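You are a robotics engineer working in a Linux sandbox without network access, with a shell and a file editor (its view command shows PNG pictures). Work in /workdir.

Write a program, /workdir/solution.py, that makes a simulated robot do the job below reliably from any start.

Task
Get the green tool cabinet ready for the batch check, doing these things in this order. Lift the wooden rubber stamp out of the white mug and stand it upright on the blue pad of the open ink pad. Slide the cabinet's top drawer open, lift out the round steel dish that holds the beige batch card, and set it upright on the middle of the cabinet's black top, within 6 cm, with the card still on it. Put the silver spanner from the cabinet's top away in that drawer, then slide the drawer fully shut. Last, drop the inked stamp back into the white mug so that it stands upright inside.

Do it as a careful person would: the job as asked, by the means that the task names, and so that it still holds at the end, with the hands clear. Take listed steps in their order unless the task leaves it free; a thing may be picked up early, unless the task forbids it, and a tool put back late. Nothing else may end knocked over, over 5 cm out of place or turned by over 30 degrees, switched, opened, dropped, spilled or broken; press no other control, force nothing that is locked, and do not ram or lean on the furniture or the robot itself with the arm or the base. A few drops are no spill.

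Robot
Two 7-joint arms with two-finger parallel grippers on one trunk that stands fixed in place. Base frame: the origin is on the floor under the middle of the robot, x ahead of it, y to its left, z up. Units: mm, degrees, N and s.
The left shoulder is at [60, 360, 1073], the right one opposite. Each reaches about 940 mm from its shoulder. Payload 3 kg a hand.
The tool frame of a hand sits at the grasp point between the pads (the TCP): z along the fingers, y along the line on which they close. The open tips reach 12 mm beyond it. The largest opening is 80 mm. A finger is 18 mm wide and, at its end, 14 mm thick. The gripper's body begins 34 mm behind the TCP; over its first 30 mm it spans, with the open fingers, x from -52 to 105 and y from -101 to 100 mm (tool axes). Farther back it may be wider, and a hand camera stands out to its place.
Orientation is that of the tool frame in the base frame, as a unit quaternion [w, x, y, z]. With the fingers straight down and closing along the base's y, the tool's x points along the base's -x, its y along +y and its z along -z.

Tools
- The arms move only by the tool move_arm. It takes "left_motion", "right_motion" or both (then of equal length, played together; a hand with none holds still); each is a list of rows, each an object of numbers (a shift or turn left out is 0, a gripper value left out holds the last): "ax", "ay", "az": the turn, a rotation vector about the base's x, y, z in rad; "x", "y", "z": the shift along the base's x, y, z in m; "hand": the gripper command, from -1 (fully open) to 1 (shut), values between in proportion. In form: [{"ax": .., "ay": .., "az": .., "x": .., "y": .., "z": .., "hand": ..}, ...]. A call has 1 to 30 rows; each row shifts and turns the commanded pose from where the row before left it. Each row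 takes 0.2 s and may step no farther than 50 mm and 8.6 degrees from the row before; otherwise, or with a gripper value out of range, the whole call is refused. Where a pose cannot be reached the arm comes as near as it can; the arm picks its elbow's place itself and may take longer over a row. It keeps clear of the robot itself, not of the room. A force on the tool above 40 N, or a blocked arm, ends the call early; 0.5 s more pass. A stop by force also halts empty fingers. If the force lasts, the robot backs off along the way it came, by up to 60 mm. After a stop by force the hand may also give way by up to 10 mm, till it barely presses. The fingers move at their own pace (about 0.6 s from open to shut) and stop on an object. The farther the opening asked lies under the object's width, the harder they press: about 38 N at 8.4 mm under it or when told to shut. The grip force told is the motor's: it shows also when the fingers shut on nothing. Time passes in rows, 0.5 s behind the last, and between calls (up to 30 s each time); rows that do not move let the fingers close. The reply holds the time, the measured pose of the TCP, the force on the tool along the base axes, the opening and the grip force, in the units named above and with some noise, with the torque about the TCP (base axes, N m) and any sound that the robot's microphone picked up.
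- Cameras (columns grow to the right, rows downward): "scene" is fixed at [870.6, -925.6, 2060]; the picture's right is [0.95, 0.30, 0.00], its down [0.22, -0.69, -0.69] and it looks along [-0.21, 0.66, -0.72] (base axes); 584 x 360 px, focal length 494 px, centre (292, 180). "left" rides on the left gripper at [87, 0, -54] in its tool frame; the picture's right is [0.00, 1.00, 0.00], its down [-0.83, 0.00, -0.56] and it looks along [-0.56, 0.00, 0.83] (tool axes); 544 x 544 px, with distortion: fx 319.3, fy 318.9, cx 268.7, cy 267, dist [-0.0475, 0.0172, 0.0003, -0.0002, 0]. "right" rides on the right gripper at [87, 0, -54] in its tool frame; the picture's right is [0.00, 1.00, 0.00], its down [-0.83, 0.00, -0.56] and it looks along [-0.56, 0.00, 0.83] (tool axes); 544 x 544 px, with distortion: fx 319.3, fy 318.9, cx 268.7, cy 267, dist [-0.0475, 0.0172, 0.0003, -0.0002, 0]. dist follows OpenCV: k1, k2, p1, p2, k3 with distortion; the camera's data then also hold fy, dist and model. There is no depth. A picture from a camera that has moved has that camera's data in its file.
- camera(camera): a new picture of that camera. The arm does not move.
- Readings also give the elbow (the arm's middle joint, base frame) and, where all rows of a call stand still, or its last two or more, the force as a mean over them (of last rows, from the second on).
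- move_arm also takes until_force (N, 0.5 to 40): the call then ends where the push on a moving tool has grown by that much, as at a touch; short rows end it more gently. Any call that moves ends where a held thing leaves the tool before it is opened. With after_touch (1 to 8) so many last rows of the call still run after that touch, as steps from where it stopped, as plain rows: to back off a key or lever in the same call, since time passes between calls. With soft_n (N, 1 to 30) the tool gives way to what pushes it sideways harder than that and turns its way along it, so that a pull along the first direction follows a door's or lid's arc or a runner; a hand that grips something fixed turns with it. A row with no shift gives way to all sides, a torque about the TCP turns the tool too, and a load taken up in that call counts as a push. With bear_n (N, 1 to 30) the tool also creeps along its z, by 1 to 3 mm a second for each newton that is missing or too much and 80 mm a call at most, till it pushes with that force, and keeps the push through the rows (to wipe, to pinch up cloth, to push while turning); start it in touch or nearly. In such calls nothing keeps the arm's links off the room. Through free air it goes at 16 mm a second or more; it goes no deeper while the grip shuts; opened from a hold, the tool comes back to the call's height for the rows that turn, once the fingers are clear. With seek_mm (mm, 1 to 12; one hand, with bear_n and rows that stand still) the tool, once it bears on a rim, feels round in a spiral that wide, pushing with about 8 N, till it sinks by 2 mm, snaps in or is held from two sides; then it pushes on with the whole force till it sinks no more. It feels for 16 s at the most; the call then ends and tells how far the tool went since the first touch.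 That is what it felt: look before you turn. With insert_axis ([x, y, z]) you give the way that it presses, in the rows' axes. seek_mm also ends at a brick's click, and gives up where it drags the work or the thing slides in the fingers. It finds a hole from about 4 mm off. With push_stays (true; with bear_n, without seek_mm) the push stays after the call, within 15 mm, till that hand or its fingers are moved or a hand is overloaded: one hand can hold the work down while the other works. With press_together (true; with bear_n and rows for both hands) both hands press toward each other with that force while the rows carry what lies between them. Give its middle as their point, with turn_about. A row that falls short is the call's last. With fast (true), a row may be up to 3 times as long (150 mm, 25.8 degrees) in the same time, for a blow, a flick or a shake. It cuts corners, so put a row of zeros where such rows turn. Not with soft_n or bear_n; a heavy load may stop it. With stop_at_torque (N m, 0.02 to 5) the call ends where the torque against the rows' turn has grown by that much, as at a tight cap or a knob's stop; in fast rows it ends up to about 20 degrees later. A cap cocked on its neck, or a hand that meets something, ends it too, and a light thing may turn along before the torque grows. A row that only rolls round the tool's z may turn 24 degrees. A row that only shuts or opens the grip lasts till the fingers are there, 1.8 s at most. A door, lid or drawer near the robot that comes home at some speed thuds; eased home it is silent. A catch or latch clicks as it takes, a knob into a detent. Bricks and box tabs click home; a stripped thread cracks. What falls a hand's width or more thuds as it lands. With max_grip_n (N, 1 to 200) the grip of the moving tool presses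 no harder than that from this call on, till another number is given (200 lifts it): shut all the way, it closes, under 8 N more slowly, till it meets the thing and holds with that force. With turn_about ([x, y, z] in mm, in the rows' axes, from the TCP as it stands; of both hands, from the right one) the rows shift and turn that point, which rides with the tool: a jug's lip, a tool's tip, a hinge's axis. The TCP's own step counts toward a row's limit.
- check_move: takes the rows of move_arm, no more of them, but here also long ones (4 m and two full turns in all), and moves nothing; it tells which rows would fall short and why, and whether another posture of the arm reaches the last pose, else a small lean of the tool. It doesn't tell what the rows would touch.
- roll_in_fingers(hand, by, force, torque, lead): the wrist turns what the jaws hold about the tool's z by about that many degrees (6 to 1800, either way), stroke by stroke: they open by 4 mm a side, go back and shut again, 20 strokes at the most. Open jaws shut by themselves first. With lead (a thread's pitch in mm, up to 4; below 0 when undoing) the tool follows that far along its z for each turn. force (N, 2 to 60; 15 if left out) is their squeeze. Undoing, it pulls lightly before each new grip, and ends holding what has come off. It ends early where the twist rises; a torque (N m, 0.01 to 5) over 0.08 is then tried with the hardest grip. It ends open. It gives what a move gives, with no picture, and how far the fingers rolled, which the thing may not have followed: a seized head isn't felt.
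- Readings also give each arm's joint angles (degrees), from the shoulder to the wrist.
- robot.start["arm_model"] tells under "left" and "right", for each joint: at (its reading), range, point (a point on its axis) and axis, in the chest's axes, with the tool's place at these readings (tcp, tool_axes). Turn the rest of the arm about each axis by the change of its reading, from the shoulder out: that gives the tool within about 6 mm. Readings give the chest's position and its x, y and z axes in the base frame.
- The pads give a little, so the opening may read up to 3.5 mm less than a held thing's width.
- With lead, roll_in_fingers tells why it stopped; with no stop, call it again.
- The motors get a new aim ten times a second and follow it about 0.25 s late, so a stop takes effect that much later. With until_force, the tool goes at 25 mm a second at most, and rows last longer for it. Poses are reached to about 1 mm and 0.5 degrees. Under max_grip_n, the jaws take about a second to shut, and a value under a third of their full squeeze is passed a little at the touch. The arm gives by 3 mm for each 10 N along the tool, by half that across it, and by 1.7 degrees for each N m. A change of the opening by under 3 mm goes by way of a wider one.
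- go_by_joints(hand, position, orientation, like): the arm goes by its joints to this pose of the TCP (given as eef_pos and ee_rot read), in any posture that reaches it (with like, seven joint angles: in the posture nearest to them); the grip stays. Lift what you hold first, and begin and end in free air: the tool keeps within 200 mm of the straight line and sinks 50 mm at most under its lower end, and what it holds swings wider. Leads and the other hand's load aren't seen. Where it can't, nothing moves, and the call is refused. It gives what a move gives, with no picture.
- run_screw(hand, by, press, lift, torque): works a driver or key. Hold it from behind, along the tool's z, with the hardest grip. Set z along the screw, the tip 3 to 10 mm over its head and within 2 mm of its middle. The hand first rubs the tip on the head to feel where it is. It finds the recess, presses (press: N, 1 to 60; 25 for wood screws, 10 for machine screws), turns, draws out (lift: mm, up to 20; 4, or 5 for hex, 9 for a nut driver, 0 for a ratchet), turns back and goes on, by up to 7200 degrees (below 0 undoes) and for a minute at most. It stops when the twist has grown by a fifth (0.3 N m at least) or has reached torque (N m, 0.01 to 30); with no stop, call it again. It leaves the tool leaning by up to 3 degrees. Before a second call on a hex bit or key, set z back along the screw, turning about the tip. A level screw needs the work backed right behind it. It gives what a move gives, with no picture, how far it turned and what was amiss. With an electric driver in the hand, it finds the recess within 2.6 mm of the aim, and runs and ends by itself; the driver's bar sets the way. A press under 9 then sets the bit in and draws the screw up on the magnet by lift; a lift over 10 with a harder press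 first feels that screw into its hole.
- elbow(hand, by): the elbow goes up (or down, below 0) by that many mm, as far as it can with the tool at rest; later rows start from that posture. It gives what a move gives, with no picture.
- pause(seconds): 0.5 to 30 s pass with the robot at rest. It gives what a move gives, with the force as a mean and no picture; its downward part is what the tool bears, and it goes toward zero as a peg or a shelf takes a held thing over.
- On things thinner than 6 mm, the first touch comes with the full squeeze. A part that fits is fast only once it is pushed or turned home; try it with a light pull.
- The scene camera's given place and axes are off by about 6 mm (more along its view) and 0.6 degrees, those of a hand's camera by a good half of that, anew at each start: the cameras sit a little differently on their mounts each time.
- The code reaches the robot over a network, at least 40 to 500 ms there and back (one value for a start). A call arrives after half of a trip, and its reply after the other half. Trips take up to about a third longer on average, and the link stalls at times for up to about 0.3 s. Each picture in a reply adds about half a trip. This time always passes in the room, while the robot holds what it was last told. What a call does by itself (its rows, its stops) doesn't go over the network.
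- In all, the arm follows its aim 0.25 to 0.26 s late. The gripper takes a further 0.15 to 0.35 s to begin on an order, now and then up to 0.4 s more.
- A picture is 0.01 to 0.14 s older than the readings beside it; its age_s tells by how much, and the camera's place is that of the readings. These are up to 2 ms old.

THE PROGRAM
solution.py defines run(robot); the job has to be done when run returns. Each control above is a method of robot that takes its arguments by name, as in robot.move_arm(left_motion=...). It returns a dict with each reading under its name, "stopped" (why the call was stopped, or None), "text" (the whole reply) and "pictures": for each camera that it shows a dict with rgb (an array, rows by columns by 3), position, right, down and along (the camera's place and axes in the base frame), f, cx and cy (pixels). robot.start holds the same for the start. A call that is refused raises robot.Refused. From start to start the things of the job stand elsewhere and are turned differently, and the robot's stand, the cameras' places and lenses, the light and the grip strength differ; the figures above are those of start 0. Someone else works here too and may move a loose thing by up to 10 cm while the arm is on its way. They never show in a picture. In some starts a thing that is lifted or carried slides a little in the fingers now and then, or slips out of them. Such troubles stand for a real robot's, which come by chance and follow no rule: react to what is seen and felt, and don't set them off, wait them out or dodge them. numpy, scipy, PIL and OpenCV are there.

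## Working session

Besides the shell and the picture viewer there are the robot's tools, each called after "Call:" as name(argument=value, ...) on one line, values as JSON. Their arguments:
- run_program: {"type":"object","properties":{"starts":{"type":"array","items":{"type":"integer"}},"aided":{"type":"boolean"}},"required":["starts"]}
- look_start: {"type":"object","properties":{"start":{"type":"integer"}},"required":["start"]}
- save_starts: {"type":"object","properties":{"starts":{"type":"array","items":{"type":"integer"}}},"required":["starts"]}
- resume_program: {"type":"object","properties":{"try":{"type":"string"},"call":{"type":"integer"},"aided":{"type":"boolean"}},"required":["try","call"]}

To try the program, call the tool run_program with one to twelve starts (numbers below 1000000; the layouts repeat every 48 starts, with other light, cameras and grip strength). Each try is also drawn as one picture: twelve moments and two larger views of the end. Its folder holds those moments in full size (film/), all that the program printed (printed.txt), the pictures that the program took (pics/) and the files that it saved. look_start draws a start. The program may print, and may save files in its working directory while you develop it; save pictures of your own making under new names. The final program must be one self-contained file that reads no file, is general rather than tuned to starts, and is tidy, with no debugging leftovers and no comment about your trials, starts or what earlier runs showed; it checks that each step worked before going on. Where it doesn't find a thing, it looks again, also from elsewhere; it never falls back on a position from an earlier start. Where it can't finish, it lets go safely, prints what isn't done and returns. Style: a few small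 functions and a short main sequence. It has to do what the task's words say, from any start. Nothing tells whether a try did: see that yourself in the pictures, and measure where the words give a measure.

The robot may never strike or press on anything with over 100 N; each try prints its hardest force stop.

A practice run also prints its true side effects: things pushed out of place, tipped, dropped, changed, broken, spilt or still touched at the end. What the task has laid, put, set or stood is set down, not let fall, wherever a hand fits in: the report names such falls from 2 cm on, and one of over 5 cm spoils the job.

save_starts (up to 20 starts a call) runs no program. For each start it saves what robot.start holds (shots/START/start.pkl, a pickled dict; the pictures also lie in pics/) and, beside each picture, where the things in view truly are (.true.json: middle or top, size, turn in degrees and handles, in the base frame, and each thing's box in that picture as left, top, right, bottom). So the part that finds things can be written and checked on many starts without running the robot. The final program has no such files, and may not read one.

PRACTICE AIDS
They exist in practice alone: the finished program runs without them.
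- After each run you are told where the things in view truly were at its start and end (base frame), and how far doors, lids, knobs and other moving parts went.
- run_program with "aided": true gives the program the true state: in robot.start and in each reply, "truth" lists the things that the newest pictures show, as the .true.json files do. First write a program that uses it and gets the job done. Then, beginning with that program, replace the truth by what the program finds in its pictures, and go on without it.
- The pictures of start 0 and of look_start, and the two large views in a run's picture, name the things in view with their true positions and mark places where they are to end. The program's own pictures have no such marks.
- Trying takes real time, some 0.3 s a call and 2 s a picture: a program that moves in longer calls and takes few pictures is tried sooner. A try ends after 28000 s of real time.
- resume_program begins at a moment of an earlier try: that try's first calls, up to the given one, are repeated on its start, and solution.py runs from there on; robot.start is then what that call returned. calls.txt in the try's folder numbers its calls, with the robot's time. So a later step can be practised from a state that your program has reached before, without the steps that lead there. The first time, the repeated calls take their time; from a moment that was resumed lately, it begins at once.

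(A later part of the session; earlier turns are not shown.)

```bash
cd /workdir && sed -n 480,930p solution.py
```

```text
        seeds = [climb(score_of, expected @ at(yaw=yaw), [2, 2, 15, 2, 8, 8], KNOB) for yaw in (0, -45, 45, 90)]
        pose, score = climb(score_of, max(seeds, key=lambda seed: seed[1])[0], [1, 1, 4, 1, 2, 2], KNOB)
        return pose if score > 0.5 else expected

    def fit_mouth(self, view, stamp):
        """If the stamp is held over the mug, tell the mug's place more closely by its rim."""
        mug = self.room.things["mug"]
        if gap(stamp, mug @ at(z=MUG_HEIGHT)) < 55:
            visible = view.clear & (cv2.dilate(view.maps[WOOD], np.ones((9, 9))) < 0.5) & ~view.cover(stamp, *STAMP_PARTS)
            pose, score = climb(view.matcher(MOUTH, 1.3, stamp[:3, 3], visible), mug, [1.5, 1.5])
            if score > 0.35 and gap(pose, mug) < 6:
                self.room.things["mug"] = pose


def over(pose, half_x, half_y):
    """A test for whether points lie over a rectangle."""
    (a, b, _, x0), (c, d, _, y0) = pose[:2]
    return lambda x, y: (abs(a * (x - x0) + c * (y - y0)) < half_x) & (abs(b * (x - x0) + d * (y - y0)) < half_y)


on_mat = over(at(), *MAT)

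# ----------------------------------------------------------------------------------------- arms

HAND = np.vstack([
    grid([-19, 19], np.linspace(-100, 100, 9), [-34]), grid([-26, 26], np.linspace(-100, 100, 5), [-65, -95]),
    grid([-52], [-15, 15], [-45, -83]), grid([72, 109], [-15, 15], [-49, -83]), [[45, 0, -76]],
    ring(45, -105, 8), ring(60, -135, 8), ring(48, -170, 8)])
CROWN = ring(44, -280, 8)                       # the far end of the wrist
STRETCH = 719                                   # shoulder to wrist with the elbow straight
HIGH = 1220                                     # above this height the hands travel freely


def fingers(opening):
    """Points on the outside of the two fingers, for each opening."""
    profile = (0, 11), (7, 11), (14.5, 11), (0, 2), (14.5, 2), (0, -6), (14.5, -6), (20, -16), (0, -26), (26, -26)
    shut = np.array([[x, side * (y + 0.01), z] for x, side, (y, z) in product((-9, 0, 9), (-1, 1), profile)])
    return shut + np.multiply.outer(opening, np.sign(shut) * [0, 0.5, 0])


class Arm:
    """One arm, moved by poses in the cabinet's frame."""

    def __init__(self, robot, name, cabinet):
        self.robot, self.name, self.side = robot, name, 1 if name == "left" else -1
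        self.reply, self.parked = robot.start, False
        self.cabinet, self.aim = np.eye(4), tool_pose(robot.start, name)
        self.refer_to(cabinet)

    def refer_to(self, cabinet):
        self.cabinet, self.aim = cabinet, np.linalg.inv(cabinet) @ self.cabinet @ self.aim
        self.shoulder = placed(np.linalg.inv(cabinet), [[60, 360 * self.side, 1073]])[0]

    def read(self, what):
        return self.reply[f"{self.name}_{what}"]

    def pose(self):
        return np.linalg.inv(self.cabinet) @ tool_pose(self.reply, self.name)

    def wrist(self, poses):
        """For tool poses: the wrist's place, the reach to spare, and the angle of the last joint."""
        x, z = poses[..., :3, 0], poses[..., :3, 2]
        out = poses[..., :3, 3] - 207 * z - self.shoulder
        across = unit(out - (out * z).sum(-1, keepdims=True) * z)
        out = out - 88 * across
        roll = np.degrees(np.arctan2(-(x * np.cross(z, across)).sum(-1), -(x * across).sum(-1)))
        return self.shoulder + out, STRETCH - np.linalg.norm(out, axis=-1), (225 - self.side * roll) % 360 - 225

    def slack(self, poses):
        """How far (mm or degrees) the poses are from the limits of the arm."""
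        _, spare, roll = self.wrist(poses)
        return np.minimum.reduce([spare, STRETCH - spare - 300, 110 - roll, roll + 200])

    def body(self, poses):
        """Points on the outside of the hand, the wrist and the forearm."""
        wrist = self.wrist(poses)[0]
        back = unit(self.shoulder - wrist)
        aside = unit(np.cross(back, [0, 0, 1]))
        under = [wrist + a * back + b * aside - [0, 0, 58] for a in (0, 70, 140) for b in (-80, -27, 27, 80)]
        return np.concatenate([placed(poses, HAND), placed(poses, CROWN), np.stack(under, -2)], -2)

    def within_reach(self, pose):
        """The pose, drawn toward the shoulder as far as the reach asks."""
        while self.wrist(pose)[1] < 4:
            pose = shifted(pose, 2 * unit((self.shoulder - pose[:3, 3]) * [1, 1, 0]))
        return pose

    def rows(self, poses, steps, swing=8):
        rows, last = [], self.aim
        for pose, step in zip(poses, np.broadcast_to(steps, len(poses))):
            shift = pose[:3, 3] - last[:3, 3]
            spin = Rotation.from_matrix(pose[:3, :3] @ last[:3, :3].T).as_rotvec()
            count = int(max(np.linalg.norm(shift) / step, np.degrees(np.linalg.norm(spin)) / swing)) + 1
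            values = np.r_[self.cabinet[:3, :3] @ shift / 1000, self.cabinet[:3, :3] @ spin] / count
            rows += [dict(zip(("x", "y", "z", "ax", "ay", "az"), values.tolist()))] * count
            last = pose
        return rows

    def can_move(self, *poses):
        rows = self.rows(poses, 1000, swing=170)
        return "fall short" not in self.robot.check_move(**{self.name + "_motion": rows})["text"]

    def move(self, *poses, step=45, **options):
        """Go through the poses in straight lines; False if the arm stopped or fell short."""
        rows, self.parked = self.rows(poses, step), False
        for first in range(0, len(rows), 30):
            self.reply = self.robot.move_arm(**{self.name + "_motion": rows[first:first + 30]}, **options)
            if self.reply["stopped"] or "out of reach" in self.reply["text"]:
                self.aim = self.pose()
                return False
        self.aim = poses[-1]
        return True

    def ease_to(self, pose, force, *via):
        """Go the last bit slowly, making up for the arm's own error; returns the way left at a touch."""
        way, self.aim = [self.aim, *via], self.pose()
        way.append(shifted(pose, (way[-1] - pose)[:3, 3] * 20 / max(gap(way[-1], pose), 20)))
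        self.move(*way, pose, step=[6] * len(way) + [3], until_force=force)
        return gap(self.pose(), pose)

    def grip(self, opening):
        """Set the fingers; returns the width of what they hold."""
        for _ in range(3):
            self.reply = self.robot.move_arm(**{self.name + "_motion": [{"hand": float(1 - opening / 40)}]})
            if not self.reply["stopped"]:
                break
            self.aim = self.pose()
            self.move(shifted(self.aim, [0, 0, 1]))
        return self.holds()

    def straddle(self, pose, opening):
        """Ease the open fingers round a thing; if their backs brush against something, narrow them and go on.
        Returns the way left."""
        left = self.ease_to(pose, 4)
        if 2.5 < left < 12:
            self.grip(opening - 5)
            left = self.ease_to(pose, 4)
        return left

    def holds(self):
        return self.read("opening") if self.read("finger_force") > 8 else 0

    def in_the_open(self, pose):
        """The pose, kept well off the wall and within reach."""
        return self.off_the_wall(shifted(pose, [min(WALL - 160 - pose[0, 3], 0), 0, 0]))

    def off_the_wall(self, pose):
        """The pose, moved as far as it takes to keep the wrist off the wall and within reach."""
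        return self.within_reach(shifted(pose, [min(WALL - 30 - self.body(pose)[:, 0].max(), 0), 0, 0]))

    def rise(self):
        if self.aim[2, 3] < HIGH - 1:
            self.move(self.in_the_open(raised(self.aim, HIGH)))

    def fly(self, pose):
        """Take the empty hand to a high pose, and the arm to its plain elbow-up posture."""
        self.rise()
        pose = self.in_the_open(pose)
        ends = np.array([self.aim[:3, 3], pose[:3, 3]]) - self.shoulder
        swing = unit(unit(ends).sum(0)) * np.linalg.norm(ends, axis=1).max() + self.shoulder
        if swing[0] > WALL - 130 and gap(self.aim, pose) > 200:     # in one swing it would come near the wall
            self.fly(shifted(pose, (ends[0] - ends[1]) / 2))
        wrist, _, roll = self.wrist(pose)
        out = self.cabinet[:3, :3] @ (wrist - self.shoulder)
        goal = self.cabinet @ pose
        try:
            self.reply = self.robot.go_by_joints(
                hand=self.name, position=goal[:3, 3].tolist(),
                orientation=np.roll(Rotation.from_matrix(goal[:3, :3]).as_quat(), 1).tolist(),
                like=[float(-self.side * np.degrees(np.arctan2(out[1], out[0]))), 20, 0, 80, 0, 80, float(roll)])
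        except self.robot.Refused:
            return self.can_move(pose) and self.move(pose)
        self.aim, self.parked = self.pose() if self.reply["stopped"] else pose, False
        return not self.reply["stopped"]

    def lookout(self, target, azimuth):
        """A high pose from which the camera, facing about that way, has a point in the middle of its clear view."""
        spot = self.in_the_open(at(*target[:2], 1370, azimuth) @ at(-230) @ hand_down())[:3, 3]
        x, y, z = target - spot
        lean = np.clip(np.degrees(np.arctan2(np.hypot(x, y) + 87, 54 - z)) - 26, 0, 40)
        return at(*spot) @ hand_down(np.degrees(np.arctan2(y, x)), lean)

    def glide(self, goal, via):
        """Take the hand by way of a point to a pose, turning it the way round that the wrist allows."""
        start, spin = self.aim, Rotation.from_matrix((goal @ np.linalg.inv(self.aim))[:3, :3])
        twist = (np.degrees(2 * np.arctan2(*spin.as_quat()[2:])) + 180) % 360 - 180
        swing = (Rotation.from_euler("z", -twist, degrees=True) * spin).as_rotvec()
        paths = []
        for angle in (twist, twist - 360 * np.sign(twist)):
            times = np.linspace(0, 1, 3 + 2 * int(max(abs(angle), 60 * np.linalg.norm(swing)) / 48))
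            path = np.array([at(yaw=angle * t) for t in times])
            path[:, :3, :3] = path[:, :3, :3] @ Rotation.from_rotvec(times[:, None] * swing).as_matrix() @ start[:3, :3]
            path[:, :3, 3] = np.transpose([np.interp(times, (0, 0.5, 1), xs) for xs in zip(start[:3, 3], via, goal[:3, 3])])
            paths.append(path)
        path = min(paths, key=lambda poses: abs(np.diff(self.wrist(poses)[2])).sum())
        keep = self.in_the_open if abs(twist) + 60 * np.linalg.norm(swing) > 30 else self.within_reach
        return self.move(*map(keep, path[1:-1]), goal, step=30)

    def park(self):
        if not self.parked:
            azimuth = 25 * self.side - yaw_of(self.cabinet)
            self.parked = self.fly(at(*self.shoulder[:2], 1350, azimuth) @ at(480) @ hand_down())


def tool_pose(reply, hand):
    """A hand's measured pose in the base frame."""
    pose = at(*reply[hand + "_eef_pos"])
    pose[:3, :3] = Rotation.from_quat(np.roll(reply[hand + "_ee_rot"], -1)).as_matrix()
    return pose


# ------------------------------------------------------------------------------------- planning

class Kind:
    """How a thing is handled: its grips with their costs, its outline, and the fingers' settings."""

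    def __init__(self, grips, outline, opening, widths, sag, carry, hub=0):
        self.grips = np.array([grip for grip, _ in grips])
        self.costs = np.array([cost for _, cost in grips], float)
        self.outline, self.opening = outline, opening
        self.widths = widths                            # the ranges in which the fingers hold it, and it alone
        self.sag = sag                                  # how far it may hang lower than thought
        self.carry, self.hub = carry, hub               # the height at which a point on its axis is carried


def tip_depth(lean):
    """How far the lowest corner of a leaning finger lies under the grasp point."""
    return 11 * np.cos(np.radians(lean)) + 9 * np.sin(np.radians(lean))


def fallen_grips():
    """Grips, with their costs, for the fallen stamp: at its knob, and across its block's thickness, width or length."""
    for azimuth, side, lean, roll, skew in grid(range(0, 360, 90), (0, -13, 13), range(45, 136, 15), (0, 180), (0, -27, 27)):
        yield at(z=KNOB - 1) @ hand_down(azimuth + side, lean) @ at(0, 0, -5, roll + skew), (abs(side) + abs(skew)) / 4
    for end, azimuth, side, roll, skew in grid((0, 180), range(90, 271, 15), (0, -14, 14), (-90, 90), (0, -14, 14)):
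        yield at(yaw=end) @ at(23, 0, 9.5) @ hand_down(azimuth, 90 + side, roll + skew) @ at(z=-4), 4 + (abs(side) + abs(skew)) / 4
    for end, skew, lean, roll in grid(range(0, 360, 90), (0, -14, 14), range(90, 175, 12), (0, 180)):
        yield at(yaw=end) @ at(4 if end % 180 else 21, 0, 9.5) @ turn("x", skew) @ hand_down(180, lean, roll) @ at(z=-2), 4 + abs(skew) / 4


def at_block(grips):
    return grips[..., 2, 3] < KNOB / 2


def stamp_opening(grips, at_knob):
    """How wide the fingers open for each grip of the stamp."""
    return np.where(at_block(grips), 2 * abs(grips[..., :3, 1]) @ BASE + 17, at_knob).clip(0, 80)


def clears_stamp(grip):
    """Whether the open hand fits round the stamp at a grip."""
    half = stamp_opening(grip, 39) / 2
    hand = [box(-20, 20, -100, 100, -99, -34), box(-52, 0, -15, 15, -83, -45),
            *[box(-9, 9, *sorted([s * half, s * (half + thick)]), -34, end) for s in (-1, 1) for thick, end in ((14.5, 11), (21, -10))]]
    return clearance(placed(np.linalg.inv(grip), LOOKS["stamp"].shape[:, :3]), hand) > 1


STAMP_OUTLINE = np.vstack([grid([-31, 0, 31], [-16, 16], [3, 19]), ring(16, KNOB, 4), [[0, 0, 78]]])
KINDS = {
    "stamp": Kind([(at(z=KNOB) @ hand_down(azimuth, lean) @ at(-min(lean / 5, 6), 0, -6.5, roll),
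                    0.25 * lean + 2 * (roll and lean > 30))
                   for azimuth, lean, roll in grid(range(0, 360, 15), range(0, 57, 8), (0, 180))],
                  STAMP_OUTLINE, opening=38, widths=[(24, 33)], sag=14, carry=1116, hub=KNOB),
    "fallen stamp": Kind([(grip, cost) for grip, cost in fallen_grips() if clears_stamp(grip)],
                         STAMP_OUTLINE, opening=39, widths=[(14, 18.5), (24, 33), (57, 64)], sag=14, carry=1116, hub=KNOB),
    "dish": Kind([(at(yaw=angle) @ at(y=48, z=17) @ turn("x", -16) @ at(z=tip_depth(lean))
                   @ hand_down(azimuth, lean, roll), 0.2 * lean)
                  for angle, azimuth, lean, roll in grid(range(0, 360, 15), (0, 180), (0, 15, 30, 42), (0, 180))
                  if lean or not azimuth],
                 np.vstack([ring(55, 35), ring(45, 3), grid([-64, 0, 64], [-38, 38], [CARD_HEIGHT])]),
                 opening=24, widths=[(0.5, 8)], sag=26, carry=1070),
    "spanner": Kind([(at(x=along, z=2 + tip_depth(lean)) @ hand_down(azimuth, lean, roll), 0.2 * abs(along) + 0.4 * lean)
                     for along, azimuth, lean, roll in grid(range(-48, 37, 12), (0, 180), (0, 12, 25), (0, 180))
                     if lean or not azimuth],
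                    grid(np.linspace(-87, 87, 7), [-13, 13], [4]), opening=26, widths=[(2, 16)], sag=22, carry=1070)}
# What the things take up: upright cylinders by the middle of their top and their radius; for the stamp, balls.
BULK = {"mug": [(0, 0, 80, 44), (62, 0, 72, 14)], "dish": [(0, 0, 35, 56), (0, 0, 15, 74)],
        "stamp": [(x, 0, 10, 16) for x in (-18, 0, 18)] + [(0, 0, 30, 8), (0, 0, 45, 11), (0, 0, KNOB, 16)],
        "pad": [(x, y, z, 42) for x in (-22, 22) for y, z in ((0, 2), (72, -7))],
        "spanner": [(x, 0, 7, 8.5) for x in range(-54, 55, 12)] + [(-76, 0, 9, 12), (73, 0, 9, 16)]}
POKES = np.array([at(z=2 + tip_depth(lean)) @ hand_down(azimuth, lean, roll)
                  for azimuth, lean, roll in grid(range(0, 360, 30), (0, 45), (0, 180)) if lean or not roll])
TIGHT, AMPLE = -3, 22                           # the least room that may still do, and more than enough


class Room:
    """What is known of the cabinet: where the things are and how far the drawer is out."""

    def __init__(self):
        self.things, self.drawer = {}, 0.0

    def kind(self, name):
        return KINDS["fallen stamp" if name == "stamp" and not upright(self.things[name]) else name]

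    def opening(self, name, grips):
        opening = self.kind(name).opening
        return stamp_opening(grips, opening) if name == "stamp" else np.full(grips.shape[:-2], opening)

    def rest(self, name):
        """The way in which a thing rests now."""
        return min(all_rests(name), key=lambda rest: np.linalg.norm(rest[2, :3] - self.things[name][2, :3]))

    def in_mug(self, poses):
        off = poses[..., :3, 3] - self.things["mug"][:3, 3]
        return (np.linalg.norm(off[..., :2], axis=-1) < 25) & (off[..., 2] < MUG_HEIGHT - 15)

    def surfaces(self):
        return [box(FACE, -FACE, -340, 340, RAIL, TOP), box(LIP - self.drawer, -FACE, -313, 313, 0, FLOOR),
                box(WALL, 2000, -3000, 3000, 0, 3000)]

    def edges(self):
        """The mat's rim and the drawer's walls."""
        solids = [box(LIP - self.drawer, INSIDE_FRONT - self.drawer, -313, 313, 800, PULL_TOP)]
        for s in (-1, 1):
            solids += [box(*sorted([s * MAT[0], -s * FACE]), -340, 340, RAIL, RIM),
                       box(FACE, -FACE, *sorted([s * MAT[1], s * 340]), RAIL, RIM),
                       box(INSIDE_FRONT - self.drawer, 0, *sorted([s * INSIDE_SIDE, s * 320]), 800, PULL_TOP)]
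        return solids

    def bulk(self, but=()):
        """The things, as upright cylinders."""
        tops = [(placed(pose, [point])[0] + [0, 0, radius * (name == "stamp")], radius)
                for name, pose in self.things.items() if name not in but for *point, radius in BULK[name]]
        return [cylinder(top, radius, (FLOOR if top[2] < RAIL else TOP) - 20, top[2]) for top, radius in tops]

    def obstacles(self, but=()):
        return self.edges() + self.bulk(but)

    def slide(self, to):
        """Note that the drawer, with what lies in it, has moved."""
        for name, pose in self.things.items():
            if pose[2, 3] < RAIL:
                self.things[name] = shifted(pose, [self.drawer - to, 0, 0])
        self.drawer = to

    def ways(self, name, poses):
        """For each pose of a thing, the shifts that take it out from under the top or out of the mug and up to
        its carrying height; the stamp rises away from a near edge."""
        kind, ways = self.kind(name), np.zeros((len(poses), 4, 3))
        under = placed(poses, kind.outline)[..., 0].max(-1) - FACE + 10
        ways[:, 2:, 0] = -np.where(poses[:, 2, 3] < RAIL, under.clip(0), 0)[:, None]
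        ways[:, 1:3, 2] = 24
        if name == "stamp":
            ways[:, 2, 2] += 62 * self.in_mug(poses)
            inward = poses[:, :3, 3].clip([-110, -200, 0], [WALL, 200, HIGH]) - poses[:, :3, 3]
            room = clearance(poses[:, None, :3, 3] + inward[:, None] * [[0.5], [1]], self.bulk(["stamp", "pad"]))
            ways[:, 3] = inward * (room[:, None] > 60)
        ways[:, 3, 2] = np.maximum(kind.carry - poses[:, 2, 3] - kind.hub * poses[:, 2, 2], ways[:, 2, 2])
        return ways

    def ease(self, arm, name, poses, grips):
        """The least room (to the arm's limits and to the obstacles) with the thing at each of the
        poses in each of the grips, on the whole way up from there; below -100 where that can't work."""
        if len(poses) > 1 and len(poses) * len(grips) > 2000:
            return np.vstack([self.ease(arm, name, half, grips) for half in np.array_split(poses, 2)])
        ways = self.ways(name, poses)
        ways = np.concatenate([ways, ways[:, 2:].mean(1, keepdims=True)], 1)
        tools = shifted(np.repeat((poses[:, None] @ grips)[:, :, None], 5, 2), ways[:, None])
        inside = np.broadcast_to(self.in_mug(poses)[:, None] & (name == "stamp"), tools.shape[:2])
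        lean = np.degrees(np.arccos(-tools[:, :, 0, 2, 2].clip(-1, 1)))
        ease = np.minimum(arm.slack(tools[:, :, :3]).min(-1), np.where(inside, 30 - 0.56 * lean, 2 * (70 - lean))).clip(None, AMPLE)
        good = ease > TIGHT
        tools = tools[good]
        body = clearance(arm.body(tools), self.obstacles([name]) + self.surfaces()).min(-1)
        tips = placed(tools[:, :3], fingers(self.opening(name, grips)[good.nonzero()[1], None]))
        room = np.where(inside[good], AMPLE, clearance(tips, self.obstacles([name])).min(-1))
        room = np.minimum(2 * room + 3, 12 * clearance(tips[:, 0], self.surfaces()) + 8)
        ease[good] = np.minimum.reduce([ease[good], body, np.maximum(room, room / 5)])
        return ease - 30 * (ease <= 0) - 100 * (ease <= TIGHT)

    def roomy(self, arms, name):
        return any(self.ease(arm, name, self.things[name][None], self.kind(name).grips).max() > 9 for arm in arms)

    def best_goals(self, arm, name, grips, goals):
        """For each grip: the worth of the best of the goals, and that goal."""
        poses, costs = goals
        worth = self.ease(arm, name, poses, grips) - costs[:, None]
        return worth.max(0), poses[worth.argmax(0)]

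    def plan(self, arms, name, goals, missed):
        """The worth, arm and grip of the best way to take a thing to one of the goals; grips near
        poses of the hand that have missed it are worth less."""
        kind, plans = self.kind(name), []
        costs = kind.costs + [sum(20 * (change(self.things[name] @ grip, miss) < 20) for miss in missed) for grip in kind.grips]
        for arm in arms:
            take = self.ease(arm, name, self.things[name][None], kind.grips)[0]
            good = np.flatnonzero(take > -100)
            if len(good):
                put = self.best_goals(arm, name, kind.grips[good], goals)[0]
                worth = np.minimum(take[good], put) + 0.2 * (take[good] + put) - costs[good]
                plans.append((worth.max(), arm, kind.grips[good[worth.argmax()]]))
        return max(plans, key=lambda plan: plan[0], default=(-np.inf, None, None))

    def free(self, name, poses, costs, margin):
        """Those of the poses at which the thing touches nothing; a tight place costs more."""
        room = clearance(placed(poses, KINDS[name].outline), self.obstacles([name]))
        if room.max() <= 3:
            raise Failed(f"there is no room for the {name}")
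        return poses[room > 3], (costs + (margin - room).clip(0))[room > 3]

    def anywhere(self, arms, name, rests):
        """Roomy places on the top, handy for both arms, with the thing resting in one of the given ways."""
        spots = grid(range(-120, 121, 30), range(-210, 211, 30), [TOP + 5])
        room = clearance(spots[:, None], self.obstacles([name]))
        reach = np.sort([np.linalg.norm(spots - arm.shoulder, axis=1) for arm in arms], 0)
        order = np.argsort(0.7 * reach[1] + 0.3 * reach[0] - 2.5 * room.clip(None, 130) + 1000 * (room < 45))
        chosen = []
        for spot in spots[order]:
            if len(chosen) < 6 and all(np.linalg.norm(spot - other) > 50 for other in chosen):
                chosen.append(spot)
        poses = np.array([at(x, y, TOP, yaw) @ rest for x, y, _ in chosen for yaw in range(0, 360, 30) for rest in rests])
        return self.free(name, poses, np.zeros(len(poses)), 20)

    def spare(self, arms, name):
        """Places for setting a thing down anyhow, if possible upright."""
        poses, costs = self.anywhere(arms, name, all_rests(name))
        return poses, costs + 10 * (poses[:, 2, 2] < 0.9)

    def standing(self, arms):
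        """Places for standing the stamp up; from a slight tilt it settles by itself."""
        tilts = [at()] + [at(z=10) @ turn("y", angle) for angle in (-18, 18)] + [at(z=2) @ turn("x", angle) for angle in (-9, 9)]
        poses, costs = self.anywhere(arms, "stamp", tilts)
        return poses, costs + 3 * (poses[:, 2, 2] < 0.999)

    def on_pad(self):
        shifts = grid((-11, 0, 11), (-6, 0, 6), (-8, 0, 8, 172, 180, 188))
        off = abs(shifts[:, 0]) * 0.5 + abs(shifts[:, 1]) + abs((shifts[:, 2] + 90) % 180 - 90) * 0.7
        return np.array([self.things["pad"] @ at(x, y, 0, yaw) for x, y, yaw in shifts])[off < 12], off[off < 12]

    def stamp_on_pad(self):
        stamp = np.linalg.inv(self.things["pad"]) @ self.things["stamp"]
        return upright(stamp) and (abs(placed(stamp, STAMP_OUTLINE)[:, :2]) < [52, 33]).all()

    def stamp_in_mug(self):
        stamp = self.things["stamp"]
        return upright(stamp) and self.in_mug(stamp) and stamp[2, 3] < TOP + 20

    def into_mug(self):
        return np.array([at(*self.things["mug"][:2, 3], TOP + MUG_FLOOR, yaw) for yaw in range(0, 360, 15)]), np.zeros(24)

    def on_middle(self):
        spots = np.vstack([[[0, 0, 0]], ring(20, count=6), ring(40, count=8)])
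        poses = np.array([at(x, y, TOP, yaw) for x, y, _ in spots for yaw in range(0, 360, 20)])
        return self.free("dish", poses, 0.25 * np.hypot(poses[:, 0, 3], poses[:, 1, 3]), 15)

    def into_drawer(self, name="spanner", heights=(0, 15, 40)):
        """Places in the open part of the drawer; where the hand doesn't fit in, a little over its floor."""
        middle = (INSIDE_FRONT - self.drawer + FACE) / 2
        spots = grid((-45, 0), (-160, -80, 0, 80, 160), heights, range(0, 360, 30))
        poses = np.array([at(middle + x, y, FLOOR + z, yaw) for x, y, z, yaw in spots])
```

```bash
cd /workdir && sed -n 930,1360p solution.py
```

```text
        poses = np.array([at(middle + x, y, FLOOR + z, yaw) for x, y, z, yaw in spots])
        clear = placed(poses, KINDS[name].outline)[..., 0].max(1) < FACE - 10
        return self.free(name, poses[clear], abs(spots[clear, :3]) @ [0.05, 0.01, 0.7], 12)

    def shoves(self, arms, starts, costs, stroke, solids):
        """The easiest few ways to slide shut fingers from one of the poses: their worth, arm, first pose and stroke."""
        tools, plans = np.array([slid(starts, t * stroke) for t in (0, 0.5, 1)]), []
        for arm, other in (arms, arms[::-1]):
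            free = np.minimum(clearance(arm.body(tools), solids + self.surfaces() + [cylinder(other.shoulder, 170, 0, 1500)]),
                              clearance(placed(tools, HAND), [cylinder(arm.shoulder, 130, 0, 1500)]))
            ease = np.minimum(arm.slack(tools), 3 * free).min(0).clip(None, 60)
            plans += [(worth, arm, start, stroke) for worth, start in zip((ease - costs)[ease > 0], starts[ease > 0])]
        return sorted(plans, key=lambda plan: -plan[0])[:4]

    def hooks(self, arms):
        """Shoves that draw the dish out from under the top, the longest first."""
        x, y, z = self.things["dish"][:3, 3]
        starts = np.array([at(x - 34, y, FLOOR + tip + tip_depth(lean)) @ hand_down(0, lean, roll)
                           for tip, lean, roll in grid((19, 25), (0, 15, 30, 45), (0, 180))])
        return [self.shoves(arms, starts, 0, np.array([-stroke, 0, 0]), self.obstacles(["dish"]))
                for stroke in (80, 60, 45, 30) if z < RAIL and x - stroke > FACE - 95]

    def nudges(self, arms, name):
        """Shoves that drag the spanner or push the fallen stamp; those that leave it handiest come first."""
        pose, kind, others, nudges = self.things[name], self.kind(name), self.obstacles([name]), []
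        for starts, costs, stroke, after in drags(pose) if name == "spanner" else pushes(pose):
            path = clearance(np.linspace(placed(pose, kind.outline), placed(after, kind.outline), 9), others)
            if path[-1] < 2 or path.min() < min(path[0], 2) - 1:
                continue
            tips = placed(np.array([slid(starts, t * stroke) for t in (0, 0.25, 0.5, 0.75)]), fingers(0))
            room = np.minimum(clearance(tips, others).min(0), clearance(tips[0], others if name == "spanner" else self.obstacles()))
            shoves = self.shoves(arms, starts[room > -1], (costs + 4 * (4 - room).clip(0))[room > -1], stroke, others)
            ease = max(self.ease(arm, name, after[None], kind.grips).max() for arm in arms)
            if shoves and (ease > -100 or min(unit(pose[:3, 3] - arm.shoulder)[:2] @ unit(stroke[:2]) for arm in arms) < -0.5):
                nudges.append((ease + shoves[0][0] / 4, shoves))
        return [shoves for _, shoves in sorted(nudges, key=lambda nudge: -nudge[0])]

    def halfway(self, arms, name, goals):
        """Free places from which one of the arms can take the thing on to the goals."""
        kind, (poses, costs) = self.kind(name), self.anywhere(arms, name, [self.rest(name)])
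        if self.things[name][2, 3] < RAIL:
            poses, costs = map(np.concatenate, zip((poses, costs), self.into_drawer(name, [0])))
        onward = np.full(len(poses), -200.0)
        for arm in arms:
            take = self.ease(arm, name, poses, kind.grips)
            good = take.max(0) > 0
            if good.any():
                put = self.best_goals(arm, name, kind.grips[good], goals)[0]
                worth = np.minimum(take[:, good], put) - kind.costs[good]
                onward = np.maximum(onward, worth.max(1))
        return poses, costs + (AMPLE - 5 - onward).clip(0) + [100 * (change(pose, self.things[name]) < 25) for pose in poses]

    def via(self, name, start, end):
        """A point by which to carry a thing, so that it passes neither over other things nor near an edge."""
        vias = np.vstack([[(start + end) / 2], grid(range(-300, 121, 30), range(-270, 271, 45), [end[2]])])
        times = np.linspace(0, 1, 8)[:, None, None]
        points = np.concatenate([start + times * (vias - start), vias + times * (end - vias)]) * [1, 1, 0] + [0, 0, TOP + 5]
        room = np.minimum.reduce([clearance(points[:, :, None], self.bulk([name])) + 30, MAT[1] - abs(points[..., 1]),
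                                  points[..., 0] + MAT[0] + self.drawer])
        lengths = np.linalg.norm([vias - start, end - vias], axis=2)
        return vias[(lengths * (1 + (90 - room).clip(0).reshape(2, 8, -1).mean(1) / 12)).sum(0).argmin()]


def drags(pose):
    """Ways to press on the spanner and slide it: first poses of the fingers, their costs, the stroke and the outcome."""
    plumb = POKES[POKES[:, 2, 2] < -0.99]
    pokes = np.vstack([POKES, at(y=-5) @ plumb, at(y=5) @ plumb])
    costs = 0.4 * abs(pokes[:, 1, 3]) + 10 * abs(pokes[:, 0, 2]) + 25 * abs(pokes[:, 1, 2])
    for along, (x, y, yaw) in product((0, -48, 48), np.vstack([ring(35, 0, 12), ring(65, 0, 12), ring(35, -30, 8), ring(35, 30, 8)])):
        yield (pose @ at(along, 0, 5) @ pokes, costs + abs(along) / 6 + abs(yaw) / 4, np.r_[pose[:2, :2] @ [x, y], yaw],
               pose @ at(along + x, y, 0, yaw / 2) @ at(-along))       # it follows about half of the turn


def pushes(pose):
    """Likewise for pushing the fallen stamp, at its middle or off it."""
    points, backs = np.array(BULK["stamp"])[:, :3], np.arange(6, 56, 2)
    for way, aside in grid(range(0, 360, 30), (0, -0.6, 0.6)):
        frame = at(*placed(pose, points).mean(0)[:2], TOP, yaw_of(pose) + way)
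        x, y, _ = placed(np.linalg.inv(frame) @ pose, points).T
        line = aside * (abs(y).max() + 14)
        if not aside or abs(line) > 20:
            starts = np.vstack([frame @ at(x[abs(y - line).argsort()[:2]].min() - back, line) @ POKES for back in backs])
            costs = np.repeat(backs / 4, len(POKES)) + 12 * abs(aside) + 24 * (way % 90 > 0)
            yield starts, costs, 62 * frame[:3, 0], frame @ at(55 - 50 * abs(aside), yaw=-45 * aside) @ np.linalg.inv(frame) @ pose


def all_rests(name):
    return [rest @ turn("z", flip) for rest in LOOKS[name].rests for flip in (0, 180)]


def upright(pose):
    return pose[2, 2] > 0.95

# ---------------------------------------------------------------------------------------- doing

class Job:
    """The robot's two arms at work on the cabinet."""

    def __init__(self, robot):
        self.robot, self.room = robot, Room()
        self.eyes = Eyes(robot, self.room)
        self.arms = [Arm(robot, name, self.eyes.cabinet) for name in ("left", "right")]

    def make_way_for(self, arm):
        for other in self.arms:
            if other is not arm:
                other.park()

    def stand_clear(self):
        """Set down whatever is still in a hand, and take both hands away."""
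        for arm in self.arms:
            if arm.holds() > 0.5:
                arm.ease_to(raised(arm.aim, FLOOR), 3)
                arm.grip(40)
            arm.park()

    def lookouts(self, target):
        """Send one hand after another to one place after another from which it sees a point."""
        for azimuth, arm in product((0, 55, -55), sorted(self.arms, key=lambda arm: np.linalg.norm(arm.shoulder - target))):
            self.make_way_for(arm)
            if arm.fly(arm.lookout(target, azimuth)):
                yield arm

    def locate_cabinet(self):
        if not any(self.eyes.align(arm.name) for arm in self.lookouts(np.array([-30, 0, TOP]))):
            raise Failed("I can't make out the cabinet")
        for arm in self.arms:
            arm.refer_to(self.eyes.cabinet)

    def look(self, arm, *wanted):
        """Whether a hand's camera sees all the wanted things from where it is."""
        return set(wanted) <= self.eyes.survey(self.eyes.view(arm.name), *wanted)

    def find(self, *names, near=(-30, 0, TOP)):
        """Look afresh for the things: first near a point, then all over the top and the open drawer."""
        missing, drawer = set(names), [(FACE - self.room.drawer / 2, y, FLOOR) for y in (-150, 150)]
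        for target in [near, (0, -200, TOP), (0, 200, TOP)] + (drawer if self.room.drawer > 50 else []):
            for arm in islice(self.lookouts(np.array(target, float)), 3):
                missing -= self.eyes.survey(self.eyes.view(arm.name), *missing)
                if not missing:
                    return
        raise Failed("I can't find the " + " and the ".join(missing))

    def way(self, arm, name, pose, grip):
        """The hand's poses from a thing's place up to its carrying height, and on to where it sees that place."""
        tools = [shifted(pose @ grip, by) for by in self.room.ways(name, pose[None])[0]]
        back = 100 + 60 * max(tools[0][2, 0], 0)
        view = raised(shifted(tools[2], -back * tools[0][:3, 2]), tools[3][2, 3] + 15)
        return [tools[0], *map(arm.within_reach, tools[1:]), arm.off_the_wall(view)]

    def look_from(self, arm, view, name):
        """Whether a thing shows from a pose of the hand, or else from farther off."""
        farther = shifted(view, (self.room.things[name] - view @ at(z=220))[:3, 3])
        farther = arm.off_the_wall(raised(farther, max(farther[2, 3], view[2, 3] + 20)))
        return any(arm.move(pose) and self.look(arm, name) for pose in (view, farther))

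    def holding(self, arm, name):
        return any(low < arm.holds() < high for low, high in self.room.kind(name).widths)

    def pick(self, arm, name, grip, missed):
        """Take a thing up; False if it wasn't where expected or didn't come along."""
        opening, things, expected = self.room.opening(name, grip), self.room.things, self.room.things[name]
        view = self.way(arm, name, expected, grip)[-1]
        self.make_way_for(arm)
        arm.grip(opening)
        if arm.fly(raised(view, HIGH)) and self.look_from(arm, view, name):
            if change(things[name], expected) > 16:
                return False
            *way, view = self.way(arm, name, things[name], grip)
            above = arm.within_reach(raised(way[2], way[3][2, 3]))
            leeway = 10 if name == "stamp" and at_block(grip) else 4.5
            if (arm.move(above, way[2], way[1], step=25) and arm.straddle(way[0], opening) < leeway
                    and arm.grip(0) and self.holding(arm, name)):
                arm.move(*way[1:], step=20)
                if self.holding(arm, name):
                    return True
            else:
                missed.append(way[0])
            self.let_go(arm, name, grip)
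        else:
            missed.append(expected @ grip)
        self.find(name, near=expected[:3, 3])
        return False

    def let_go(self, arm, name, grip):
        arm.grip(self.room.opening(name, grip) - 2)
        arm.move(arm.within_reach(raised(arm.aim, max(arm.aim[2, 3], 1100))), step=25)

    def carry(self, arm, name, goal):
        arm.glide(goal, self.room.via(name, arm.aim[:3, 3], goal[:3, 3]))
        return self.holding(arm, name)

    def regrip(self, arm, name, grip, *wanted):
        """Look with a thing in the hand; returns the grip as it is now, and whether the wanted things showed."""
        view, pose = self.eyes.view(arm.name), arm.pose() @ np.linalg.inv(grip)
        if name == "stamp":
            pose = self.eyes.stamp_in_hand(view, pose)
            self.eyes.fit_mouth(view, pose)
        return np.linalg.inv(pose) @ arm.pose(), set(wanted) <= self.eyes.survey(view, *wanted, **{name: pose})

    def bring_over(self, arm, name, grip, goals, marks):
        """Carry the held thing over the best goal, looking on the way for the things that mark it; returns the way
        down and the grip, or None if the thing is lost, the marks don't show or no goal can be reached."""
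        heights, looking = [0, 70, 140], ()
        for left in range(6, -1, -1):
            grip, seen = self.regrip(arm, name, grip, *looking)
            looking = marks = () if looking and seen else marks
            worth, poses = self.room.best_goals(arm, name, grip[None], goals())
            if worth[0] < -100 or marks and not heights:
                return None
            *_, above, view = way = self.way(arm, name, poses[0], grip)
            if marks:
                aside = 100 * view[:3, 1] * np.sign((arm.aim / 2 - view)[:2, 3] @ view[:2, 1] + 1e-6)
                above = arm.in_the_open(shifted(view, aside + [0, 0, heights.pop(0)]))
            elif change(above, arm.aim) < 20 or not left:
                return way, grip
            if not self.carry(arm, name, above):
                return None

    def set_down(self, arm, name, way, grip):
        """Lower the held thing to its place; unless it has met something too early, let go and look at it."""
        goal, _, near, above, view = way
        place, approach = goal @ np.linalg.inv(grip), [raised(above, min(above[2, 3], goal[2, 3] + 110))]
        beyond = 2 if FLOOR + 5 < place[2, 3] < RAIL else 12
        if self.room.in_mug(place):
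            *approach, near = (shifted(near, [0, 0, z]) for z in (4, -3, -4))   # to take up the arm's play first
            goal, beyond = shifted(goal, [0, 0, 14]), 0     # any lower, the fingers could catch under the mug's lip
        if arm.move(above, *approach, step=25):
            early = arm.ease_to(shifted(goal, [0, 0, -beyond]), 3, near) - beyond
            if early < self.room.kind(name).sag and self.holding(arm, name):
                pose = arm.pose() @ np.linalg.inv(grip)
                self.let_go(arm, name, grip)
                self.room.things[name] = pose
                if not self.look_from(arm, view, name):
                    self.find(name, near=pose[:3, 3])
                return True
        if self.holding(arm, name):
            arm.move(raised(arm.aim, above[2, 3]), above, step=20)
        return False

    def put(self, arm, name, grip, goals, marks):
        """Set the held thing down at the best of the goals, or else on a free place; False if it fell."""
        for aims, signs in [(goals, marks)] * 3 + [(lambda: self.room.spare(self.arms, name), ())] * 2:
            over = self.bring_over(arm, name, grip, aims, signs)
            if over and self.set_down(arm, name, *over):
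                return True
            if not self.holding(arm, name):
                break
        else:
            arm.ease_to(raised(arm.aim, FLOOR), 3)
        self.let_go(arm, name, grip)
        self.find(name, *marks, near=(*arm.aim[:2, 3], TOP))
        return False

    def loosen(self, name):
        """Slide a thing that the fingers can't get round to where they can; False if there is no way."""
        room = self.room
        if room.roomy(self.arms, name) or room.kind(name) is KINDS["stamp"]:
            return False
        if name == "dish":
            moved = self.hook_dish()
        else:
            moved = any(self.shove(shoves, press=name == "spanner") for shoves in room.nudges(self.arms, name))
        if moved:
            self.find(name, near=room.things[name][:3, 3])
        return moved

    def hook_dish(self):
        """Draw the dish out from under the top in two strokes; False if there is no way."""
        room, moved = self.room, False
        for _ in range(2):
            went = next(filter(None, map(self.shove, room.hooks(self.arms))), 0)
            room.things["dish"] = shifted(room.things["dish"], [min(15 - went, 0), 0, 0])
            moved |= went > 0
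        if moved:
            self.shove_drawer(room.drawer)              # it may have come along, into an arm's way
        return moved

    def bring(self, name, goals, done, *marks):
        """Set a thing down at one of the goals, even if it has fallen there; if need be, first stand it up,
        slide it clear or set it down halfway."""
        room, missed, nudges, laid, halfway = self.room, [], 0, True, False
        for _ in range(20):
            if laid and done():
                return
            aims, signs = (goals, marks) if upright(room.things[name]) else (lambda: room.standing(self.arms), ())
            worth, arm, grip = room.plan(self.arms, name, aims(), missed)
            if worth < 10 and nudges < 5 and self.loosen(name):
                nudges += 1
                continue
            stops = room.halfway(self.arms, name, aims()) if arm and worth < (-50 if halfway and laid else 8) else None
            detour = stops and room.plan(self.arms, name, stops, missed)
            halfway = bool(detour) and detour[0] > worth + 6
            if halfway:
                (worth, arm, grip), aims, signs = detour, lambda: stops, ()
            if worth < -100:
                break
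            laid = self.pick(arm, name, grip, missed) and self.put(arm, name, grip, aims, signs)
            if laid:
                missed.clear()
        if not done():
            raise Failed(f"I can't get the {name} to its place")

    def shove(self, shoves, press=False):
        """Carry out the first of the shoves that the fingers get down to, if asked pressing lightly on the way;
        returns how far they went."""
        manner = dict(bear_n=5, insert_axis=[0, 0, -1]) if press else {}
        for _, arm, start, stroke in shoves:
            self.make_way_for(arm)
            if not arm.fly(raised(start, HIGH)):
                continue
            arm.grip(0)
            if arm.move(shifted(start, [0, 0, 30]), step=25) and arm.ease_to(start, 4) < 6:
                way, most = unit(stroke * [1, 1, 0]), 1 - 25 / np.hypot(*stroke[:2])
                arm.move(slid(start, most * stroke), slid(start, stroke), step=(5, 2), until_force=14, **manner)
                went = (arm.pose() - start)[:3, 3] @ way
                arm.move(*(shifted(arm.aim, [0, 0, z] - 8 * way) for z in (6 * press, 130)), step=25)
                return went
            arm.move(shifted(start, [0, 0, 130]))
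        return 0

    def widest(self):
        """How far the drawer can come out before it meets the foot of an arm."""
        widest = TRAVEL
        for x, y, _ in (arm.shoulder for arm in self.arms):
            aside = max(abs(y) - 313, 0)
            if aside < 85:
                widest = min(widest, LIP - x - np.sqrt(85 ** 2 - aside ** 2))
        return widest - 7 * (200 < widest < TRAVEL)

    def pull_ways(self, out):
        """Arms and poses for drawing the shut drawer out: level fingers that pinch the pull."""
        def strain(choice):
            arm, y, azimuth = choice
            wrists = [[LIP - x - 207, y - 3.5 * azimuth, PULL] - arm.shoulder for x in (0, out)]
            return max(abs(np.linalg.norm(wrists, axis=1) - 480)) + 5 * abs(azimuth)

        for arm, y, azimuth in sorted(product(self.arms, range(-250, 251, 50), (0, -15, 15)), key=strain)[:30]:
            roll = 90 if arm.shoulder[1] > y else -90
            way = [at(LIP + x, y, PULL + z) @ hand_down(azimuth, lean, roll) for x, z, lean in
                   [(-45, 200, 45), (-30, 0, 90), (3, 0, 90), (3 - out, 0, 90), (-25 - out, 0, 90), (-25 - out, 200, 45)]]
            if arm.can_move(*way):
                yield arm, way

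    def pull_drawer(self, out):
        self.make_way_for(None)
        for arm, (above, before, start, end, behind, away) in self.pull_ways(out):
            arm.grip(50)
            if arm.move(above, before) and arm.ease_to(start, 5) < 6 and 20 < arm.grip(0) < 28:
                start = arm.pose()
                arm.move(end, step=18)
                self.room.slide(start[0, 3] - arm.pose()[0, 3])
            arm.grip(50)
            back = arm.aim[:3, 3] - end[:3, 3]
            arm.move(shifted(behind, back), shifted(away, back))
            if self.room.drawer > out - 15:
                return
            arm.park()
        raise Failed("the drawer doesn't come out")

    def shove_drawer(self, to):
        """Slide the drawer with shut fingers: behind its front to open it, on its pull to shut it."""
        room = self.room
        way, touch, lean = (-1, INSIDE_FRONT + 9, 0) if to > room.drawer else (1, LIP - 15, 22)
        for _ in range(3):
            starts = np.array([at(touch - room.drawer - 15 * way, y, PULL + lean / 3 - 2) @ hand_down(0, lean, roll)
                               for y, roll in grid(range(-240, 241, 40), (0, 180))])
            length = abs(to - room.drawer) + (15 if to else 25)
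            went = self.shove(room.shoves(self.arms, starts, abs(starts[:, 1, 3]) / 20, np.array([way * length, 0, 0]), room.bulk()))
            room.slide(room.drawer - way * max(went - 15, 0))
            if abs(room.drawer - to) < 8:
                return
        raise Failed("the drawer doesn't slide all the way")


def ink_stamp(job):
    room = job.room
    job.locate_cabinet()
    job.find("mug", "stamp", "pad", "spanner")
    job.bring("stamp", room.on_pad, room.stamp_on_pad, "pad")


def open_drawer(job):
    job.pull_drawer(min(AJAR, job.widest()))
    if job.widest() > job.room.drawer + 8:
        job.shove_drawer(job.widest())


def centre_dish(job):
    job.bring("dish", job.room.on_middle, lambda: gap(job.room.things["dish"], at(z=TOP)) < 52)


def move_dish(job):
    job.find("dish", near=(FACE - job.room.drawer / 2, 0, FLOOR))
    centre_dish(job)


def stow_spanner(job):
    job.bring("spanner", job.room.into_drawer, lambda: job.room.things["spanner"][2, 3] < RAIL)


def shut_drawer(job):
    job.shove_drawer(0)
    del job.room.things["spanner"]


def return_stamp(job):
    for _ in range(2):
        job.find("mug", "stamp", "dish")
        centre_dish(job)
        job.bring("stamp", job.room.into_mug, job.room.stamp_in_mug, "mug")


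STEPS = [("stand the stamp on the ink pad", ink_stamp), ("open the top drawer", open_drawer),
         ("set the dish on the middle of the top", move_dish), ("put the spanner in the drawer", stow_spanner),
         ("shut the drawer", shut_drawer), ("put the stamp back in the mug", return_stamp)]


def run(robot):
    job, left = Job(robot), list(STEPS)
    try:
        while left:
            left[0][1](job)
            left.pop(0)
    except (Failed, robot.Refused) as why:
        print(f"Stopped: {why}. Not done:", "; ".join(name for name, _ in left))
    job.stand_clear()
```

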